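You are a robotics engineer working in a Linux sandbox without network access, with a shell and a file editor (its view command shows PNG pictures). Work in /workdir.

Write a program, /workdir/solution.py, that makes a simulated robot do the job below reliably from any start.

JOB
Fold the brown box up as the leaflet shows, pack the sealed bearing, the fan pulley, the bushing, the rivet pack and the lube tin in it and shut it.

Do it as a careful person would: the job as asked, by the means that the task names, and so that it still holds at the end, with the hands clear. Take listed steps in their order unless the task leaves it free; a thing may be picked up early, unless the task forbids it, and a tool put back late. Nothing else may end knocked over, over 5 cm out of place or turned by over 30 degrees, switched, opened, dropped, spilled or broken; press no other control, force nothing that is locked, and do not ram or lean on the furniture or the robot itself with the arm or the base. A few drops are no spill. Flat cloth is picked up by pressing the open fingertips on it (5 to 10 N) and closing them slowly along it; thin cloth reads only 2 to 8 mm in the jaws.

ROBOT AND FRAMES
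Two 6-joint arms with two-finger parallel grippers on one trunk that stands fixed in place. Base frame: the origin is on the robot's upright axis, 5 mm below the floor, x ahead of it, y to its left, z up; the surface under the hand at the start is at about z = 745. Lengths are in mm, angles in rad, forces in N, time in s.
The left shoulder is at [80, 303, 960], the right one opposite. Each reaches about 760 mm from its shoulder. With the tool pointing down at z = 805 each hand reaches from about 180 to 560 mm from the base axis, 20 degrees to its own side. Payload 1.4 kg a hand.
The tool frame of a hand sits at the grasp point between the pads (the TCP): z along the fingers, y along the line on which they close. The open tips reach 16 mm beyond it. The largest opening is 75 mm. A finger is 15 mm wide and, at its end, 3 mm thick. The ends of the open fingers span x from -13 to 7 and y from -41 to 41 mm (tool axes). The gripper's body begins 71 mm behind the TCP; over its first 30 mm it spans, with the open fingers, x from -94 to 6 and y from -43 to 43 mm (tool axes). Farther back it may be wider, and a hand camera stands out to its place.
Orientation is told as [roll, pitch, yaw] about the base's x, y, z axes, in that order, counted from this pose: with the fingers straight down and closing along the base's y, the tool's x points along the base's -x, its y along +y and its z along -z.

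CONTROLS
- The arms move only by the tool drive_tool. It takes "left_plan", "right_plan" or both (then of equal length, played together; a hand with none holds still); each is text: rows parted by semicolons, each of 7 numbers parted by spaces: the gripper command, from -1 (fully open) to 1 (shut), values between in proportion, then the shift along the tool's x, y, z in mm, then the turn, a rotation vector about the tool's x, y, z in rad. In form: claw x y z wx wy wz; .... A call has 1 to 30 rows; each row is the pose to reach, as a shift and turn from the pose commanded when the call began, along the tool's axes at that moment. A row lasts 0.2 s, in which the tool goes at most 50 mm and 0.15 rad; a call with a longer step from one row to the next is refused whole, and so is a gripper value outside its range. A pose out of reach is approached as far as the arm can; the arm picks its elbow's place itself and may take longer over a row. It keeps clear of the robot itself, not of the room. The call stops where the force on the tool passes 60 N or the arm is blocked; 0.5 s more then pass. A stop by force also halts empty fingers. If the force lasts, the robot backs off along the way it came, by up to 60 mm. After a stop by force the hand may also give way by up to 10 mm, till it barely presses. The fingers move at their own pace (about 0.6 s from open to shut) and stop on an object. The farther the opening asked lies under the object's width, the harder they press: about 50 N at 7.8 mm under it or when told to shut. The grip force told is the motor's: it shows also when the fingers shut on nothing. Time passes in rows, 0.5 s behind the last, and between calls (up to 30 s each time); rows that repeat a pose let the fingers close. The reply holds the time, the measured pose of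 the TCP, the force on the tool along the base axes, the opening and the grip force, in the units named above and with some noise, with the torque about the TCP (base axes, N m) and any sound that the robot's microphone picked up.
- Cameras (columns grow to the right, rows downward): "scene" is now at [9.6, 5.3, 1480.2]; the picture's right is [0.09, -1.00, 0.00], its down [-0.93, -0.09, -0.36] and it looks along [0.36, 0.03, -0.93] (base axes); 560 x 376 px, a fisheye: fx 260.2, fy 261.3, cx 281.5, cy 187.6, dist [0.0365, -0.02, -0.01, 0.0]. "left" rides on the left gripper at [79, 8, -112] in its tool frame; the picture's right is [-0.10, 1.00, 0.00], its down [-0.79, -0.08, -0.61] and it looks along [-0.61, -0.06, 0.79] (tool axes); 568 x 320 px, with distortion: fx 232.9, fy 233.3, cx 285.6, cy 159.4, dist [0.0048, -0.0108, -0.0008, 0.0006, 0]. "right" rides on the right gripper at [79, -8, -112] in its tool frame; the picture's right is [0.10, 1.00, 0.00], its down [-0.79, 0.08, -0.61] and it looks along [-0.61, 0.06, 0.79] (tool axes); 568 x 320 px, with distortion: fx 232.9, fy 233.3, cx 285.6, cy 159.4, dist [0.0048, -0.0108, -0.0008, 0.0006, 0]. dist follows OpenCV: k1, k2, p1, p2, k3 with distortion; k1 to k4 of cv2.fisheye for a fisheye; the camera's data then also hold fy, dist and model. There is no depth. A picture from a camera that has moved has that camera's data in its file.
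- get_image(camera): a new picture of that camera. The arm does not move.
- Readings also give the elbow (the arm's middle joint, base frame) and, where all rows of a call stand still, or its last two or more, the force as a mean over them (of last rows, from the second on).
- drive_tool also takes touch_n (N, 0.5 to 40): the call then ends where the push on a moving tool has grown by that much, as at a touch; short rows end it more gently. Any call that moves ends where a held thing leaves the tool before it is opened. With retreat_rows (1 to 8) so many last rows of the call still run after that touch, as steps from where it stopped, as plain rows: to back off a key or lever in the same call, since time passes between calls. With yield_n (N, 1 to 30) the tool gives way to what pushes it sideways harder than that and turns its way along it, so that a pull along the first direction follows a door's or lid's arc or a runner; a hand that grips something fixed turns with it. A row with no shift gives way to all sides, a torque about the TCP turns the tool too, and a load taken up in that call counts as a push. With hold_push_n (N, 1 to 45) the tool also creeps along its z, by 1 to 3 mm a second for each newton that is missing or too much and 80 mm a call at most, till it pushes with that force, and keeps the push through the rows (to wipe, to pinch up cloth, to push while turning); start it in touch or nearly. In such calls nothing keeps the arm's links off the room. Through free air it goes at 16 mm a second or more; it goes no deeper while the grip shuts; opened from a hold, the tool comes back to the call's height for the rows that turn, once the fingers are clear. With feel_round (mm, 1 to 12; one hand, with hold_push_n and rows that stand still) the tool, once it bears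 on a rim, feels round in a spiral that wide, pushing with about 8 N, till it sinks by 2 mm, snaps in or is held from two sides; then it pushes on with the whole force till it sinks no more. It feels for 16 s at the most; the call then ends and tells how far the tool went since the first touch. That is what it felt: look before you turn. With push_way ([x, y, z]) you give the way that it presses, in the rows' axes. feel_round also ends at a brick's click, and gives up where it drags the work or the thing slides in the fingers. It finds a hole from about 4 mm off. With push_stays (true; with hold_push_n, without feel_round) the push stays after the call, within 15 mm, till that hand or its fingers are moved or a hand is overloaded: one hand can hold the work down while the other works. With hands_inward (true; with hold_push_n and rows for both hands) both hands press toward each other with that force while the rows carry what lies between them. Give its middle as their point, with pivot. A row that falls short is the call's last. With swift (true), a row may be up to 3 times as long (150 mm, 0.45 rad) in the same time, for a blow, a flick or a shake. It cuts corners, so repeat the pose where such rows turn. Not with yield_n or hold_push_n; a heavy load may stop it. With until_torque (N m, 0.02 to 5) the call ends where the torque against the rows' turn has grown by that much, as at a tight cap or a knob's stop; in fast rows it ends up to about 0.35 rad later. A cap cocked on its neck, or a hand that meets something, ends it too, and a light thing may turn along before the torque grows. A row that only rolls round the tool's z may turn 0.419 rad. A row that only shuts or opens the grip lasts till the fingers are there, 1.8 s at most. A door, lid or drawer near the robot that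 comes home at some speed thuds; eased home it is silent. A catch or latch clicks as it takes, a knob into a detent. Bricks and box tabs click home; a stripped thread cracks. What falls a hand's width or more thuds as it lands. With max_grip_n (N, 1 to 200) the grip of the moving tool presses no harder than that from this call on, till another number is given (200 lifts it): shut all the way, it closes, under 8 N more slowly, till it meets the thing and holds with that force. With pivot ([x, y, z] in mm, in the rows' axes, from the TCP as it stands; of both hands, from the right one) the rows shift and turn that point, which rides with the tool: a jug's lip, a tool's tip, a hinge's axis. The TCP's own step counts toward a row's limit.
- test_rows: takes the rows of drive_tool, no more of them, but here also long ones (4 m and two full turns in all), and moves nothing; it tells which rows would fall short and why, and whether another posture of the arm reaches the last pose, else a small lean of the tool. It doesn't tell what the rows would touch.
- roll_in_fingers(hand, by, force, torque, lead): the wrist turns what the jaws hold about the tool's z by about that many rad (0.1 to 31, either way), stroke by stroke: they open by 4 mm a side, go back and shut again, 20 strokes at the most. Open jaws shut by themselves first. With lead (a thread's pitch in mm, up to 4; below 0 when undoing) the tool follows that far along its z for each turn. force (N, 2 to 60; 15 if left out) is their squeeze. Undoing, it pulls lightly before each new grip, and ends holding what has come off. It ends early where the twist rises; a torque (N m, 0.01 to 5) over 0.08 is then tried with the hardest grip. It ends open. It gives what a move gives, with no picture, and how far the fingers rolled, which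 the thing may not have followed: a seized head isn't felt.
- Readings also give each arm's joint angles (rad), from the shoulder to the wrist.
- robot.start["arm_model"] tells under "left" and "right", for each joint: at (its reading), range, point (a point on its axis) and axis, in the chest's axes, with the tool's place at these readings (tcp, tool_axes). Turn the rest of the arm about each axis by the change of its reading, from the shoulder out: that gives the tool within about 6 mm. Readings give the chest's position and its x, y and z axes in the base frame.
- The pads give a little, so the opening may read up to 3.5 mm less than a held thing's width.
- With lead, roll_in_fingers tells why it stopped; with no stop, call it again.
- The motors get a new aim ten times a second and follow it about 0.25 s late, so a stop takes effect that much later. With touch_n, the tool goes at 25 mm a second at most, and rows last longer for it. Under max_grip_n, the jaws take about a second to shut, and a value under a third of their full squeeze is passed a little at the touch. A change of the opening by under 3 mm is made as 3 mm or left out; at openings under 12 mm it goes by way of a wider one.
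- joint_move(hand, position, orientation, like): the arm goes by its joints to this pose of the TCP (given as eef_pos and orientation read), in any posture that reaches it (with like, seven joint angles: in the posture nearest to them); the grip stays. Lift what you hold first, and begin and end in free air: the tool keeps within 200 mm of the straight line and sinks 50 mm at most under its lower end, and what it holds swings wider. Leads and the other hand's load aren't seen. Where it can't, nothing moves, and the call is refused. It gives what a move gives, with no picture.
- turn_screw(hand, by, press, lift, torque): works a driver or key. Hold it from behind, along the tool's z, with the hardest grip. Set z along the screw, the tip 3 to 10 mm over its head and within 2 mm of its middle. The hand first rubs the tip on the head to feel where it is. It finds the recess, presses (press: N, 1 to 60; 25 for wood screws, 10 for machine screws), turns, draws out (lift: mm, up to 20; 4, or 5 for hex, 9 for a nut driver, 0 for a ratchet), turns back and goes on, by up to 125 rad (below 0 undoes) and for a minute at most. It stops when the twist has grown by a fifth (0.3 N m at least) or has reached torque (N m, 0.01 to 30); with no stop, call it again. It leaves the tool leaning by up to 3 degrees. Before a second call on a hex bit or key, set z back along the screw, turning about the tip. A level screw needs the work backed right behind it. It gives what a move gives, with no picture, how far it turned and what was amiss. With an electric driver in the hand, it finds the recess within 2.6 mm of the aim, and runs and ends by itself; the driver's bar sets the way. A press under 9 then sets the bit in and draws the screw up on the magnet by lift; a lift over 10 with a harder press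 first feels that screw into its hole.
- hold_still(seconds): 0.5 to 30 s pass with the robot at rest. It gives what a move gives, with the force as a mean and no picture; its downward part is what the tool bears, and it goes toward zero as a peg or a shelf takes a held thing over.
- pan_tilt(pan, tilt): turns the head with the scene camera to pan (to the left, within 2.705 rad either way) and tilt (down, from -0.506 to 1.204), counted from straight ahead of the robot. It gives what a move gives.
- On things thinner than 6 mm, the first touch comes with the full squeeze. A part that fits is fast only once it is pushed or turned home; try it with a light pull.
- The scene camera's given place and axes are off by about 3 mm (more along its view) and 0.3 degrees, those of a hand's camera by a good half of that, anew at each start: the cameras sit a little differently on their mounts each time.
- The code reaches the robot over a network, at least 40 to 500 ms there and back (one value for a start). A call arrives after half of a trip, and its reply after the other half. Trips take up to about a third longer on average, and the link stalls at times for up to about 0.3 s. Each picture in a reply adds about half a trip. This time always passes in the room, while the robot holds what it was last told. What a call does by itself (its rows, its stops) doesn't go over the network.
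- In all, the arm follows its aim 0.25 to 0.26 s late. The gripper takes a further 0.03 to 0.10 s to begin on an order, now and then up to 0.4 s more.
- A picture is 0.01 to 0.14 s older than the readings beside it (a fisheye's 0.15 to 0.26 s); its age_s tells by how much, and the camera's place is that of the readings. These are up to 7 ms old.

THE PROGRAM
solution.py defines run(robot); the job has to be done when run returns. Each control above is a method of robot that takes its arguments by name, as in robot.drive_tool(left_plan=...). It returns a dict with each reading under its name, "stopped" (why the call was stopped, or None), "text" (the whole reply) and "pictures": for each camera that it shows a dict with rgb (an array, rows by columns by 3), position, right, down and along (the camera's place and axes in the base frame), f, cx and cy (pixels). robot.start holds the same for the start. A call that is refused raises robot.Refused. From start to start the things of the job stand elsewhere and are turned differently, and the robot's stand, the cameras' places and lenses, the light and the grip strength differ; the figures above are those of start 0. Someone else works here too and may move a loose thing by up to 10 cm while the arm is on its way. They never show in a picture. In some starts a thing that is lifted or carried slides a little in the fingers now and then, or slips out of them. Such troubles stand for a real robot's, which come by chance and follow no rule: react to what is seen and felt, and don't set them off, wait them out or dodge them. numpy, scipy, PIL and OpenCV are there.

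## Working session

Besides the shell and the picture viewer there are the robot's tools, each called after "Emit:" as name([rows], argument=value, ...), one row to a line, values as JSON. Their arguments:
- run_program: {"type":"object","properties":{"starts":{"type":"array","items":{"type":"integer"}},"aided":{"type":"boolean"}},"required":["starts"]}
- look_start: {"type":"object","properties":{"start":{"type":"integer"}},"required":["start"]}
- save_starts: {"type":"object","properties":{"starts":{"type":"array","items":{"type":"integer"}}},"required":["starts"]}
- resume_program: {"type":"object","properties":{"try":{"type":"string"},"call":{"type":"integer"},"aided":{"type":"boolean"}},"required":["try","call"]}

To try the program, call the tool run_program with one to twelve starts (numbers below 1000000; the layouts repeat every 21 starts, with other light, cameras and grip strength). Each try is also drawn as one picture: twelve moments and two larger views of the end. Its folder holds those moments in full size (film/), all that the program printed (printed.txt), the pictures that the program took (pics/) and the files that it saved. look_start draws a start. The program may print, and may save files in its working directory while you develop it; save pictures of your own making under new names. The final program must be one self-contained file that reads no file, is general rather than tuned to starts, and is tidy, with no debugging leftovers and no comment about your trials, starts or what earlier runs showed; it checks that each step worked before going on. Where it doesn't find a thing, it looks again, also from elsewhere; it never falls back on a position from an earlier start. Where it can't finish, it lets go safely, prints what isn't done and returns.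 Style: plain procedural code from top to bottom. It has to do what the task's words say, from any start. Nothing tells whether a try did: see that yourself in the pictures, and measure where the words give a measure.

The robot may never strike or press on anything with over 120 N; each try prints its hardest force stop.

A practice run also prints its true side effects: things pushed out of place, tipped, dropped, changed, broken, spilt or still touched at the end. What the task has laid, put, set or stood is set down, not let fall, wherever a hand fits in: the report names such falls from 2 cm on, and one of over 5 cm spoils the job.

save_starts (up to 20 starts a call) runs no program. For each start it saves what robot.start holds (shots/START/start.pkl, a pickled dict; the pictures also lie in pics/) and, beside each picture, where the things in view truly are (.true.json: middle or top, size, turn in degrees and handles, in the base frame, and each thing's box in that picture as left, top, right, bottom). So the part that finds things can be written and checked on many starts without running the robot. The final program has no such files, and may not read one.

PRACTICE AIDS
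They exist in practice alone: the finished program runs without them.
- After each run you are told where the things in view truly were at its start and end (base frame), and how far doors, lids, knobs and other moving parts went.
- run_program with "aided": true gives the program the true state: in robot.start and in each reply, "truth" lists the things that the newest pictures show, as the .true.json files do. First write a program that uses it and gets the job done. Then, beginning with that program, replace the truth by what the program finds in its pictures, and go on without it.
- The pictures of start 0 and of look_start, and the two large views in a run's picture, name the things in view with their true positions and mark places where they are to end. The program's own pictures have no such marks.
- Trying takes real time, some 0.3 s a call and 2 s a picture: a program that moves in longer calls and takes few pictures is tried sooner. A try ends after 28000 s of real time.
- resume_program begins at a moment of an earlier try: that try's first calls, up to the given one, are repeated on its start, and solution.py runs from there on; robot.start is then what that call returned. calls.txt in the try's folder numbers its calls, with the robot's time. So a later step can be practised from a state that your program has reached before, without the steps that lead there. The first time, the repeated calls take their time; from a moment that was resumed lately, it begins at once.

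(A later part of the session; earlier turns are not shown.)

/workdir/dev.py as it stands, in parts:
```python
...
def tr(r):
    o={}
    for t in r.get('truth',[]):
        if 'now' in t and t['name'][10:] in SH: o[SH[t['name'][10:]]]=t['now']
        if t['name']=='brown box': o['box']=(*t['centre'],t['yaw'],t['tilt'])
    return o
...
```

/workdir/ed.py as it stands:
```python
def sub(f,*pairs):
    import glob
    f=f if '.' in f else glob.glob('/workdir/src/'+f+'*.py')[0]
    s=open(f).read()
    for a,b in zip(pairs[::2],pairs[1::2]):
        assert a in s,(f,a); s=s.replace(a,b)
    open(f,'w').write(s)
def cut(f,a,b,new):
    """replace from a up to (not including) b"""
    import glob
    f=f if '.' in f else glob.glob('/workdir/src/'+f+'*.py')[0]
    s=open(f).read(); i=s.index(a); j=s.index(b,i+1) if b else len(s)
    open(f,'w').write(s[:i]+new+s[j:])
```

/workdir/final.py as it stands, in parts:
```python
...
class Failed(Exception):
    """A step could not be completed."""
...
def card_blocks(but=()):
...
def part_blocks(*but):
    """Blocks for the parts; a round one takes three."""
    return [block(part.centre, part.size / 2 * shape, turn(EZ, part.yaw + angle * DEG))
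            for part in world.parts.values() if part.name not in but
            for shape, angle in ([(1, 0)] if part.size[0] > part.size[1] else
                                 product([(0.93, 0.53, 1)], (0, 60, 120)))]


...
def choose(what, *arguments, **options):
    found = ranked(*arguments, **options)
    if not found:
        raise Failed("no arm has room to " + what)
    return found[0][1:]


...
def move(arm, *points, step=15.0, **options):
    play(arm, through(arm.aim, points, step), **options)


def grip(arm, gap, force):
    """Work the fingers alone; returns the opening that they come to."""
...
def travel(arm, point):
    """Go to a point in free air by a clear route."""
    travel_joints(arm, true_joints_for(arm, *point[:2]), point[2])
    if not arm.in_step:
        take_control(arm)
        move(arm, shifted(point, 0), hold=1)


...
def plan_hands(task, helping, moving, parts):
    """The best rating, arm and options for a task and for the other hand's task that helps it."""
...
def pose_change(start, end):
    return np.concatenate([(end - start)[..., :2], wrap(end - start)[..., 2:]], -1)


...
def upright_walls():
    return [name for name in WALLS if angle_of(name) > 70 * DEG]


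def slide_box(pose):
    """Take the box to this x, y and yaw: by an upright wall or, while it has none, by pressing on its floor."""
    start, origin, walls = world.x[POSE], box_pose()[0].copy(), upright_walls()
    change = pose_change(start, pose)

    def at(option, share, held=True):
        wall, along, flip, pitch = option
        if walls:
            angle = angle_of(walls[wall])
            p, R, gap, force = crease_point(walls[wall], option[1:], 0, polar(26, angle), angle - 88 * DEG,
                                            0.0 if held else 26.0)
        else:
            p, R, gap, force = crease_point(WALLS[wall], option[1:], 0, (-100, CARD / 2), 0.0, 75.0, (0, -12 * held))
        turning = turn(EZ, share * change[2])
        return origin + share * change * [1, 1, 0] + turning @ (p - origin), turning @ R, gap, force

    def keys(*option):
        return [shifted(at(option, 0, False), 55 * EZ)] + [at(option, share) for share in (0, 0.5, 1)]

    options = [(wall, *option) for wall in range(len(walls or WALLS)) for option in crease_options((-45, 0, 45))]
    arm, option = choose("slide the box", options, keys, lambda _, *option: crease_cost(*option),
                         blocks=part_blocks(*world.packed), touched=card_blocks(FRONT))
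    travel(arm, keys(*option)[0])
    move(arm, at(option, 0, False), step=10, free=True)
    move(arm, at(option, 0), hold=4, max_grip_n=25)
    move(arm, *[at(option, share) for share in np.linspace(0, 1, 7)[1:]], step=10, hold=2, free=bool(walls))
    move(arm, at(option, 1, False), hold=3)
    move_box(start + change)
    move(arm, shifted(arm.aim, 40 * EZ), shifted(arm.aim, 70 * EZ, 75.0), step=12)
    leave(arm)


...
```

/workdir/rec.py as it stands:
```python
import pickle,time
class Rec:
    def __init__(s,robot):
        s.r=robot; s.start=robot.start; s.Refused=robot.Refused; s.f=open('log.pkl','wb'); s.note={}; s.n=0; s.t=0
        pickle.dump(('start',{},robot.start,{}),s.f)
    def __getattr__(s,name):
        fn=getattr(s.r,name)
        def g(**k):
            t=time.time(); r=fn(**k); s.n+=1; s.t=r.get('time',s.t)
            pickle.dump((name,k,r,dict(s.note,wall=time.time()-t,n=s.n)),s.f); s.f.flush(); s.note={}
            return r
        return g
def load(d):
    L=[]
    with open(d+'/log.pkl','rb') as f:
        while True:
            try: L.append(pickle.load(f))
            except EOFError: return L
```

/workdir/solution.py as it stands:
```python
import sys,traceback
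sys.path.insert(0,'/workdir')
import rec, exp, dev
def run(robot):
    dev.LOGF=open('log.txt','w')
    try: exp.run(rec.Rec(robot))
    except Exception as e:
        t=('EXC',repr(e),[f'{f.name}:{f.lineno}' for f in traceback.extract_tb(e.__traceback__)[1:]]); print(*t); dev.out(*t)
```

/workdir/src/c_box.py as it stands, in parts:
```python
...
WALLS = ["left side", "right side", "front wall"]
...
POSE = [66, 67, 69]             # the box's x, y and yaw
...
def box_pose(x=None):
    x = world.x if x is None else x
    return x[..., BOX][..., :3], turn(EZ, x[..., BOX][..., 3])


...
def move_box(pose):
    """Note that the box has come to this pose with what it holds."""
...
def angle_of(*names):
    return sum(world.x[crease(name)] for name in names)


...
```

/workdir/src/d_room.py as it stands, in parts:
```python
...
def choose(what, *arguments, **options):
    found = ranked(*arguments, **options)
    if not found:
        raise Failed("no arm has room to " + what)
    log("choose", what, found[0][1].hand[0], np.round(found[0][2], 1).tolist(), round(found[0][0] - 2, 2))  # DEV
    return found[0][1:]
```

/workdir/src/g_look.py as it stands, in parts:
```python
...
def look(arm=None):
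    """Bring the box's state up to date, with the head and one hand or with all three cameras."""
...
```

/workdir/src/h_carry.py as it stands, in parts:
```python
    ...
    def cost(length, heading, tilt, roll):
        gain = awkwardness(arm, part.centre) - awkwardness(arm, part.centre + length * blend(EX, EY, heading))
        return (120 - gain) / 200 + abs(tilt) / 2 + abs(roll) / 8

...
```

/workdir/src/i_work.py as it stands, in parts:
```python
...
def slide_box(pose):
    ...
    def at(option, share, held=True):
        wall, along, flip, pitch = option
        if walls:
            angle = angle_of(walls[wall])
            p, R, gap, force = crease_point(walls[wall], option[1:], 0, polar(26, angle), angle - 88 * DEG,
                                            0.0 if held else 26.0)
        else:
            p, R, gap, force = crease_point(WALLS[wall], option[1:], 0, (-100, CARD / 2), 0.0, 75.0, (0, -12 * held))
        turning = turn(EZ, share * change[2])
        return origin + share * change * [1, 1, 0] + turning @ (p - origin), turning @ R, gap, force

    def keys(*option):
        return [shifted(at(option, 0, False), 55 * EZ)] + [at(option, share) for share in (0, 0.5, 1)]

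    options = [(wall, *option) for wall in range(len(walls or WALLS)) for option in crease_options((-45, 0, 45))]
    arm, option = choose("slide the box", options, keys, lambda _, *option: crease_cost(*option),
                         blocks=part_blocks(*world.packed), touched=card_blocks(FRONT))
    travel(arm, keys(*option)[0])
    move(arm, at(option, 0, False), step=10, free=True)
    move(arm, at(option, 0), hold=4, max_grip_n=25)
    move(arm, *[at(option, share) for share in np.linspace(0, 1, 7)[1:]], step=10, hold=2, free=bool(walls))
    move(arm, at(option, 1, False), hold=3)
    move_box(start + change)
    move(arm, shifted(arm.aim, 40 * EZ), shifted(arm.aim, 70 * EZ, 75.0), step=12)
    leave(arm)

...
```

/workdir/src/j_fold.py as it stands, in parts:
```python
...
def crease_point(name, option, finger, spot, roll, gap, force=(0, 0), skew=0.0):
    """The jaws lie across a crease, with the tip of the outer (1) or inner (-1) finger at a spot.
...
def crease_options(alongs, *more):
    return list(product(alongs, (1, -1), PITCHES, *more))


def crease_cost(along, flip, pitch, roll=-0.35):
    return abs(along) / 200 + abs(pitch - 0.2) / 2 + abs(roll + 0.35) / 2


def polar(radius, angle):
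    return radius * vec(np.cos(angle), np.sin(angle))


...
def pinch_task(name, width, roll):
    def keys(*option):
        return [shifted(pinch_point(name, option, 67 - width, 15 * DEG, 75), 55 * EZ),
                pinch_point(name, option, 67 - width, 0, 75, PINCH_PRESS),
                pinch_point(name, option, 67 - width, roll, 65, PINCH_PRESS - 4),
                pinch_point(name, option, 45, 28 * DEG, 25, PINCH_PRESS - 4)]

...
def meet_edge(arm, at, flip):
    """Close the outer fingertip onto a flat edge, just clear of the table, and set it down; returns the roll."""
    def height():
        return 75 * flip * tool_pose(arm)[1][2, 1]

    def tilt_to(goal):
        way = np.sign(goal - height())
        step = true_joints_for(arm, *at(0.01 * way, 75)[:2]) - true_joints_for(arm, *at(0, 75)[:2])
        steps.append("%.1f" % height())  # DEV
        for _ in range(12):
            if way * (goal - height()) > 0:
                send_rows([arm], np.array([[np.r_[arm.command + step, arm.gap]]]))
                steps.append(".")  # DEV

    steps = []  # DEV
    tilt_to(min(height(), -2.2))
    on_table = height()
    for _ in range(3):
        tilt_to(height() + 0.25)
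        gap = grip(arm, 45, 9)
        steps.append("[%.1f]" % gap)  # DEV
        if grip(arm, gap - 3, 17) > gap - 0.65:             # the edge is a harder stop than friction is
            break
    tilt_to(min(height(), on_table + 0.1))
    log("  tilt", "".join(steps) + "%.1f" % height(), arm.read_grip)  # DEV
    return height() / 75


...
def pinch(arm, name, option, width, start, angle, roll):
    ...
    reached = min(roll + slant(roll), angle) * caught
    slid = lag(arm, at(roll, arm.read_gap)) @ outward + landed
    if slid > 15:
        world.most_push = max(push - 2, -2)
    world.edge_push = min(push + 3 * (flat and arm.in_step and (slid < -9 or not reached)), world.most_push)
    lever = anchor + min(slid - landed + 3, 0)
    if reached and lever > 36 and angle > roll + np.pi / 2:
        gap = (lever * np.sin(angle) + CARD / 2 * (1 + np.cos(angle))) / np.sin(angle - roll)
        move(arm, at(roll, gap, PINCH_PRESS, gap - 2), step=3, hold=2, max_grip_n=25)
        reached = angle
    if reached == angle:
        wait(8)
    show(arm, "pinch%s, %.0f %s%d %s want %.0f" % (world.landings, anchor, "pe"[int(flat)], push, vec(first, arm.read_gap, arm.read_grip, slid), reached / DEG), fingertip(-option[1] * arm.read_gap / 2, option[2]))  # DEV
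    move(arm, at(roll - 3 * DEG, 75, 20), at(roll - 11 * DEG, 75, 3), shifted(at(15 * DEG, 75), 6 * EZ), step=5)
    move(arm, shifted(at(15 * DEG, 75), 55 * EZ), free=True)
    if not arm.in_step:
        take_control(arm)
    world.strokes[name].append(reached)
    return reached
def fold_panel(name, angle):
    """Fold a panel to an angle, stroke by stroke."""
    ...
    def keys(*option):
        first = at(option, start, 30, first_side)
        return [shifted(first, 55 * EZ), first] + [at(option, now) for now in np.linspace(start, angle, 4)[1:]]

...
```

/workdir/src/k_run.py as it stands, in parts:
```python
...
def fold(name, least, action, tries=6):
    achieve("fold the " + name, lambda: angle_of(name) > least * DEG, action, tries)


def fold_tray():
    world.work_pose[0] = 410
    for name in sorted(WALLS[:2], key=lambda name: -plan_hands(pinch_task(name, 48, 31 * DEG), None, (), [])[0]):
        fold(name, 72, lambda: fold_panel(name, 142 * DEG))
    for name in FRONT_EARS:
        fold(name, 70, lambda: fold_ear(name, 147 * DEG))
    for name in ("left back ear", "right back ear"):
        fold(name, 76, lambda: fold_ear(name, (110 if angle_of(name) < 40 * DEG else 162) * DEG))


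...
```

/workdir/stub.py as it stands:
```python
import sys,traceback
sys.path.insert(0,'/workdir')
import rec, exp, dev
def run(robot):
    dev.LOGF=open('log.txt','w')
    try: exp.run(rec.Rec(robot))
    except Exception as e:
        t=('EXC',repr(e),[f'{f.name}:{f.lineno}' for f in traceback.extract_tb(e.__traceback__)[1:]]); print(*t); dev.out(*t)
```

```bash
cd /workdir && cat > e1.py <<'E'
from ed import *
sub('j_fold','''        if grip(arm, gap - 3, 17) > gap - 0.65:             # the edge is a harder stop than friction is
''','''        grip(arm, gap - 3, 9)
        if grip(arm, gap - 3, 17) > gap - 0.65:             # the edge is a harder stop than friction is
''')
sub('j_fold','''        move(arm, at(roll, gap, PINCH_PRESS, gap - 2), step=3, hold=2, max_grip_n=25)
        reached = angle
''','''        for less in (0, 3.5, 7):
            move(arm, at(roll, gap - less, PINCH_PRESS, gap - less - 2), step=3, hold=2, max_grip_n=25)
            if name not in WALLS or arm.read_grip > 1.5:    # a side is far enough over when its ears resist
                break
        reached = angle
''')
sub('i_work','''    start, origin, walls = world.x[POSE], box_pose()[0].copy(), upright_walls()
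    change = pose_change(start, pose)

    def at(option, share, held=True):
        wall, along, flip, pitch = option
        if walls:
            angle = angle_of(walls[wall])
            p, R, gap, force = crease_point(walls[wall], option[1:], 0, polar(26, angle), angle - 88 * DEG,
                                            0.0 if held else 26.0)
''','''    walls = upright_walls()

    def at(option, share, held=True):
        wall, origin, change = option[0], box_pose()[0], pose_change(world.x[POSE], pose)
        if walls:
            angle = angle_of(walls[wall])
            p, R, gap, force = crease_point(walls[wall], option[1:], 0, polar(26, angle), angle - 88 * DEG,
                                            0.0 if held else 26.0 if world.packed else 50.0)
''','''    travel(arm, keys(*option)[0])
    move(arm, at(option, 0, False), step=10, free=True)
    move(arm, at(option, 0), hold=4, max_grip_n=25)
''','''    travel(arm, keys(*option)[0])
    look(arm)
    move(arm, keys(*option)[0], at(option, 0, False), step=10, free=True)
    move(arm, at(option, 0), hold=8, max_grip_n=25)
    if walls and arm.read_gap < 1:
        raise Failed("the fingers missed the " + walls[option[0]])
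''','''    move(arm, at(option, 1, False), hold=3)
    move_box(start + change)
''','''    move(arm, at(option, 1, False), hold=3)
    move_box(world.x[POSE] + pose_change(world.x[POSE], pose))
''')
sub('k_run','''    for name in sorted(WALLS[:2], key=lambda name: -plan_hands(pinch_task(name, 48, 31 * DEG), None, (), [])[0]):
        fold(name, 72, lambda: fold_panel(name, 142 * DEG))
''','''    sides = sorted(WALLS[:2], key=lambda name: -plan_hands(pinch_task(name, 48, 31 * DEG), None, (), [])[0])
    for name in 2 * sides:
        fold(name, 72, lambda: fold_panel(name, 142 * DEG), 10)
''')
E
PYTHONPATH=. python e1.py; cat src/c_box.py | sed -n 55,115p; grep -n "POSE *=" src/*.py
```

```text
def crease(name):
    """Where a panel's angle is kept in the state."""
    return CREASES.start + PANELS[name].index


def box_pose(x=None):
    x = world.x if x is None else x
    return x[..., BOX][..., :3], turn(EZ, x[..., BOX][..., 3])


def box_point(*point):
    origin, R = box_pose()
    return origin + world.x[SIZE] * R @ vec(*point)


def panel_frames(x):
    """For each panel, the shift and turn that take it from the flat blank to its place."""
    frames = {"floor": box_pose(x)}
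    for item in list(PANELS.values())[1:]:
        shift, R = frames[item.parent]
        turned = R @ turn(item.axis, x[..., crease(item.name)])
        frames[item.name] = shift + x[..., SIZE, None] * ((R - turned) @ item.hinge), turned
    return frames


def hinge_frame(name, x=None):
    """A crease's middle and axis, the direction of its panel when flat, and the parent's normal."""
    item = PANELS[name]
    shift, R = panel_frames(world.x if x is None else x)[item.parent]
    return shift + world.x[SIZE] * R @ item.hinge, R @ item.axis, R @ item.outward, R[:, 2]


def with_angles(angles):
    x = world.x.copy()
    for name, angle in angles.items():
        x[crease(name)] = angle
    return x


def move_box(pose):
    """Note that the box has come to this pose with what it holds."""
    origin, change = box_pose()[0].copy(), pose - world.x[POSE]
    for part in (world.parts[name] for name in world.packed):
        part.centre = origin + change * [1, 1, 0] + turn(EZ, change[2]) @ (part.centre - origin)
        part.yaw += change[2]
    world.x[POSE] = pose


def angle_of(*names):
    return sum(world.x[crease(name)] for name in names)


def expect(name, angle, doubt=7 * DEG):
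    """Take a crease to be near this angle till the next look."""
    world.x[crease(name)], world.doubts[name] = angle, doubt


src/c_box.py:54:POSE = [66, 67, 69]             # the box's x, y and yaw
```

```bash
cd /workdir && cat build.py && python build.py solution.py && wc solution.py && python -m pyflakes solution.py; rm -rf runs/0[0-7]*/pics runs/0[0-6]*/log.pkl; du -sh runs
```

```text
"""build.py [file]: the self-contained program (default final.py); 'cp stub.py solution.py' gives the logging stub"""
import glob,re,sys
text='\n\n\n'.join(''.join(l for l in open(f) if not l.rstrip().endswith('# DEV')).strip('\n') for f in sorted(glob.glob('/workdir/src/*.py')))+'\n'
out=sys.argv[1] if len(sys.argv)>1 else 'final.py'
open('/workdir/'+out,'w').write(text); compile(text,out,'exec')
for i,l in enumerate(text.split('\n')):
    if len(l)>120: print('long',i+1,len(l),l.strip()[:60])
for n in re.findall(r'^def (\w+)',text,re.M)+[w for m in re.findall(r'^([A-Z][A-Z_, ]+) =',text,re.M) for w in m.split(', ')]:
    if len(re.findall(r'\b'+n+r'\b',text))<2: print('unused',n)
import collections
print([n for n,c in collections.Counter(re.findall(r'^def (\w+)',text,re.M)).items() if c>1],text.count('\n'),'lines')
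[] 2641 lines
  2641  16234 122869 solution.py
3.5G	runs
python3.13: No module named pyflakes
```

Emit:
run_program(starts=[64])

```text
start 64: the program ran to its end; ended at 1707 s after 885 calls; force stops 0; side effects: none; picture: runs/094_start64/film.png
truly, at the start (base frame, mm): brown box middle [468.0, -57.0, 733.0], turned 175.0 degrees; sealed bearing middle [652.0, -416.0, 740.0], turned 12.0 degrees; brown box inside top [468.0, -58.0, 735.0], turned 175.0 degrees; fan pulley middle [220.0, -195.0, 743.0], turned -76.0 degrees; bushing middle [302.0, -420.0, 740.0], turned 161.0 degrees; rivet pack middle [491.0, 331.0, 743.0], turned -155.0 degrees; lube tin middle [322.0, 203.0, 742.0], turned -17.0 degrees; brown box right front ear middle [353.0, 71.0, 733.0], turned to -0.0 degrees (shut 90.0, open 0.0); brown box right side middle [343.0, -46.0, 733.0], turned to 0.0 degrees (shut 90.0, open 0.0); brown box right back ear middle [334.0, -161.0, 733.0], turned to 0.0 degrees (shut 90.0, open 0.0); brown box right lid wing middle [334.0, -276.0, 733.0], turned to 0.0 degrees (shut 90.0, open 0.0); brown box front wall middle [478.0, 59.0, 733.0], turned to -0.0 degrees (shut 90.0, open 0.0); brown box wall top middle [480.0, 86.0, 733.0], turned to -0.0 degrees (shut 90.0, open 0.0); brown box inner wall middle [482.0, 113.0, 733.0], turned to 0.0 degrees (shut 90.0, open 0.0); brown box back wall middle [459.0, -172.0, 733.0], turned to -0.0 degrees (shut 90.0, open 0.0); brown box lid middle [450.0, -282.0, 733.0], turned to 0.0 degrees (shut 90.0, open 0.0)
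truly, at the end (base frame, mm): brown box inside top [418.0, 117.0, 735.0], turned -158.0 degrees; brown box wall top middle [384.0, 201.0, 783.0], turned to 71.8 degrees (shut 90.0, open 0.0); brown box front wall middle [383.0, 204.0, 758.0], turned to 89.7 degrees (shut 90.0, open 0.0); brown box inner wall middle [386.0, 198.0, 760.0], turned to 107.0 degrees (shut 90.0, open 0.0); brown box right side middle [323.0, 81.0, 758.0], turned to 89.5 degrees (shut 90.0, open 0.0); brown box right lid wing middle [329.0, 80.0, 759.0], turned to 90.7 degrees (shut 90.0, open 0.0); brown box lid middle [419.0, 114.0, 778.0], turned to 92.9 degrees (shut 90.0, open 0.0); brown box left side middle [512.0, 157.0, 758.0], turned to 89.5 degrees (shut 90.0, open 0.0); brown box right back ear middle [381.0, 9.0, 758.0], turned to 89.5 degrees (shut 90.0, open 0.0); brown box back wall middle [451.0, 34.0, 758.0], turned to 89.3 degrees (shut 90.0, open 0.0)
truly, parts that move: brown box right front ear turns from 90 (shut) to 0 (open) degrees: -0 at the start, -18.4 to 142.6 on the way, 89.6 at the end; brown box right side turns from 90 (shut) to 0 (open) degrees: 0 at the start, 0 to 142.7 on the way, 89.5 at the end; brown box right back ear turns from 90 (shut) to 0 (open) degrees: 0 at the start, -4.6 to 153.4 on the way, 89.5 at the end; brown box right lid wing turns from 90 (shut) to 0 (open) degrees: 0 at the start, 0 to 153.2 on the way, 90.7 at the end; brown box front wall turns from 90 (shut) to 0 (open) degrees: -0 at the start, -0.1 to 90.7 on the way, 89.7 at the end; brown box wall top turns from 90 (shut) to 0 (open) degrees: -0 at the start, -1.9 to 82.5 on the way, 71.8 at the end; brown box inner wall turns from 90 (shut) to 0 (open) degrees: 0 at the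 start, -0.5 to 123.5 on the way, 107 at the end; brown box back wall turns from 90 (shut) to 0 (open) degrees: -0 at the start, -0.1 to 90.5 on the way, 89.3 at the end
pack the sealed bearing: the sealed bearing is not where it was seen
```

View /workdir/runs/094_start64/film.png

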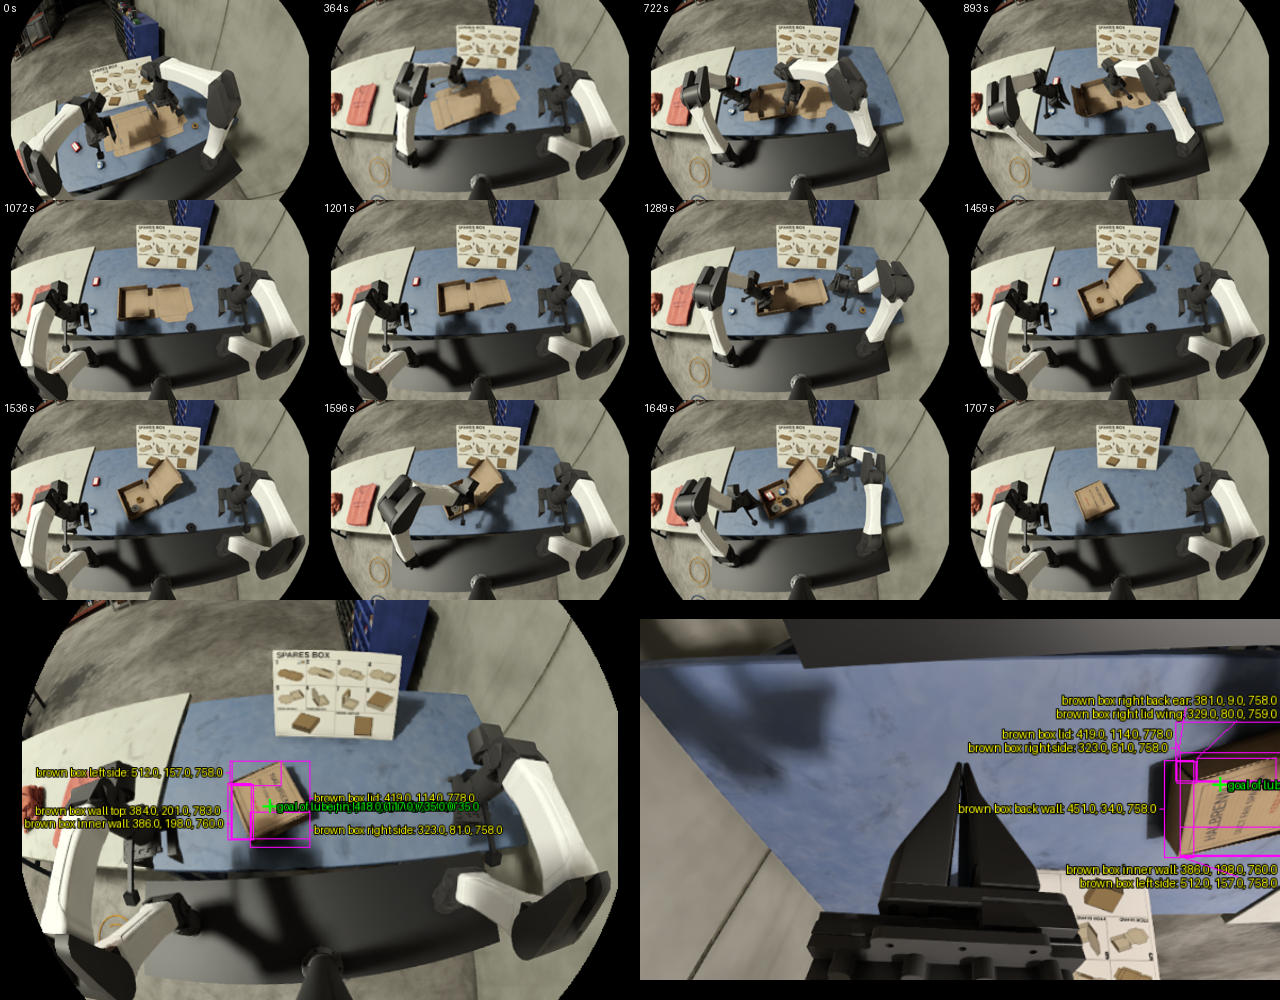

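```bash
cd /workdir && cat > t18.py <<'E'
import rec,sys,glob
from dev import tr
for d in sorted(glob.glob('runs/089*')+glob.glob('runs/093*')):
  L=rec.load(d); o=[]; last=0; on=False
  for n,k,r,note in L[1:]:
    t=tr(r)
    if 'click' in str(r.get('heard')): o.append('click%d(%s)'%(note['n'],r['heard'])); on=True
    if on and 'T' in t and abs(t['T']-last)>0.9: o.append('%d:%.0f'%(note['n'],t['T'])); last=t['T']
  print(d[5:],*o,'end',note['n'])
E
OMP_NUM_THREADS=1 python t18.py
```

```text
089_start56 end 71
089_start57 click469(click, click) 469:80 470:81 471:80 end 1316
089_start58 click578(click, click) 578:80 580:79 end 1048
089_start59 end 70
089_start61 end 448
089_start62 click455(click, click) 455:82 457:81 878:82 883:81 end 889
093_start42 click498(click, click) 498:81 500:80 733:78 735:76 end 909
093_start48 click826(click, click) 826:82 828:80 end 1223
093_start56 end 696
093_start59 click477(click, click) 477:82 479:81 731:79 733:77 end 909
093_start61 click456(click, click) 456:82 557:82 end 955
```

```bash
cd /workdir && cat > e1.py <<'E'
from ed import *
sub('i_work','''    options = [(wall, *option) for wall in range(len(walls or WALLS)) for option in crease_options((-45, 0, 45))]
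    arm, option = choose("slide the box", options, keys, lambda _, *option: crease_cost(*option),
                         blocks=part_blocks(*world.packed), touched=card_blocks(FRONT))
''','''    def cost(wall, *option):
        return crease_cost(*option) + (world.locked and wall == "front wall")      # a grip there loosens its tabs

    options = [(wall, *option) for wall in walls or WALLS for option in crease_options((-45, 0, 45))]
    arm, option = choose("slide the box", options, keys, cost,
                         blocks=part_blocks(*world.packed), touched=card_blocks(FRONT))
''','angle = angle_of(walls[wall])','angle = angle_of(wall)','crease_point(walls[wall], option[1:]','crease_point(wall, option[1:]','crease_point(WALLS[wall], option[1:]','crease_point(wall, option[1:]','walls[option[0]])','option[0])')
sub('d_room','np.round(found[0][2], 1).tolist()','[v if isinstance(v, str) else round(float(v), 1) for v in found[0][2]]')
E
PYTHONPATH=. python e1.py; sed -n '/^def slide_box/,/^def place_box/p' src/i_work.py; cp stub.py solution.py; OMP_NUM_THREADS=1 python -c "import exp"
```

```text
def slide_box(pose):
    """Take the box to this x, y and yaw: by an upright wall or, while it has none, by pressing on its floor."""
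    walls = upright_walls()

    def at(option, share, held=True):
        wall, origin, change = option[0], box_pose()[0], pose_change(world.x[POSE], pose)
        if walls:
            angle = angle_of(wall)
            p, R, gap, force = crease_point(wall, option[1:], 0, polar(26, angle), angle - 88 * DEG,
                                            0.0 if held else 26.0 if world.packed else 50.0)
        else:
            p, R, gap, force = crease_point(wall, option[1:], 0, (-100, CARD / 2), 0.0, 75.0, (0, -12 * held))
        turning = turn(EZ, share * change[2])
        return origin + share * change * [1, 1, 0] + turning @ (p - origin), turning @ R, gap, force

    def keys(*option):
        return [shifted(at(option, 0, False), 55 * EZ)] + [at(option, share) for share in (0, 0.5, 1)]

    def cost(wall, *option):
        return crease_cost(*option) + (world.locked and wall == "front wall")      # a grip there loosens its tabs

    options = [(wall, *option) for wall in walls or WALLS for option in crease_options((-45, 0, 45))]
    arm, option = choose("slide the box", options, keys, cost,
                         blocks=part_blocks(*world.packed), touched=card_blocks(FRONT))
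    travel(arm, keys(*option)[0])
    look(arm)
    move(arm, keys(*option)[0], at(option, 0, False), step=10, free=True)
    move(arm, at(option, 0), hold=8, max_grip_n=25)
    if walls and arm.read_gap < 1:
        raise Failed("the fingers missed the " + option[0])
    move(arm, *[at(option, share) for share in np.linspace(0, 1, 7)[1:]], step=10, hold=2, free=bool(walls))
    move(arm, at(option, 1, False), hold=3)
    move_box(world.x[POSE] + pose_change(world.x[POSE], pose))
    move(arm, shifted(arm.aim, 40 * EZ), shifted(arm.aim, 70 * EZ, 75.0), step=12)
    leave(arm)


def place_box(tasks, rating_here, pull=1.0):
```

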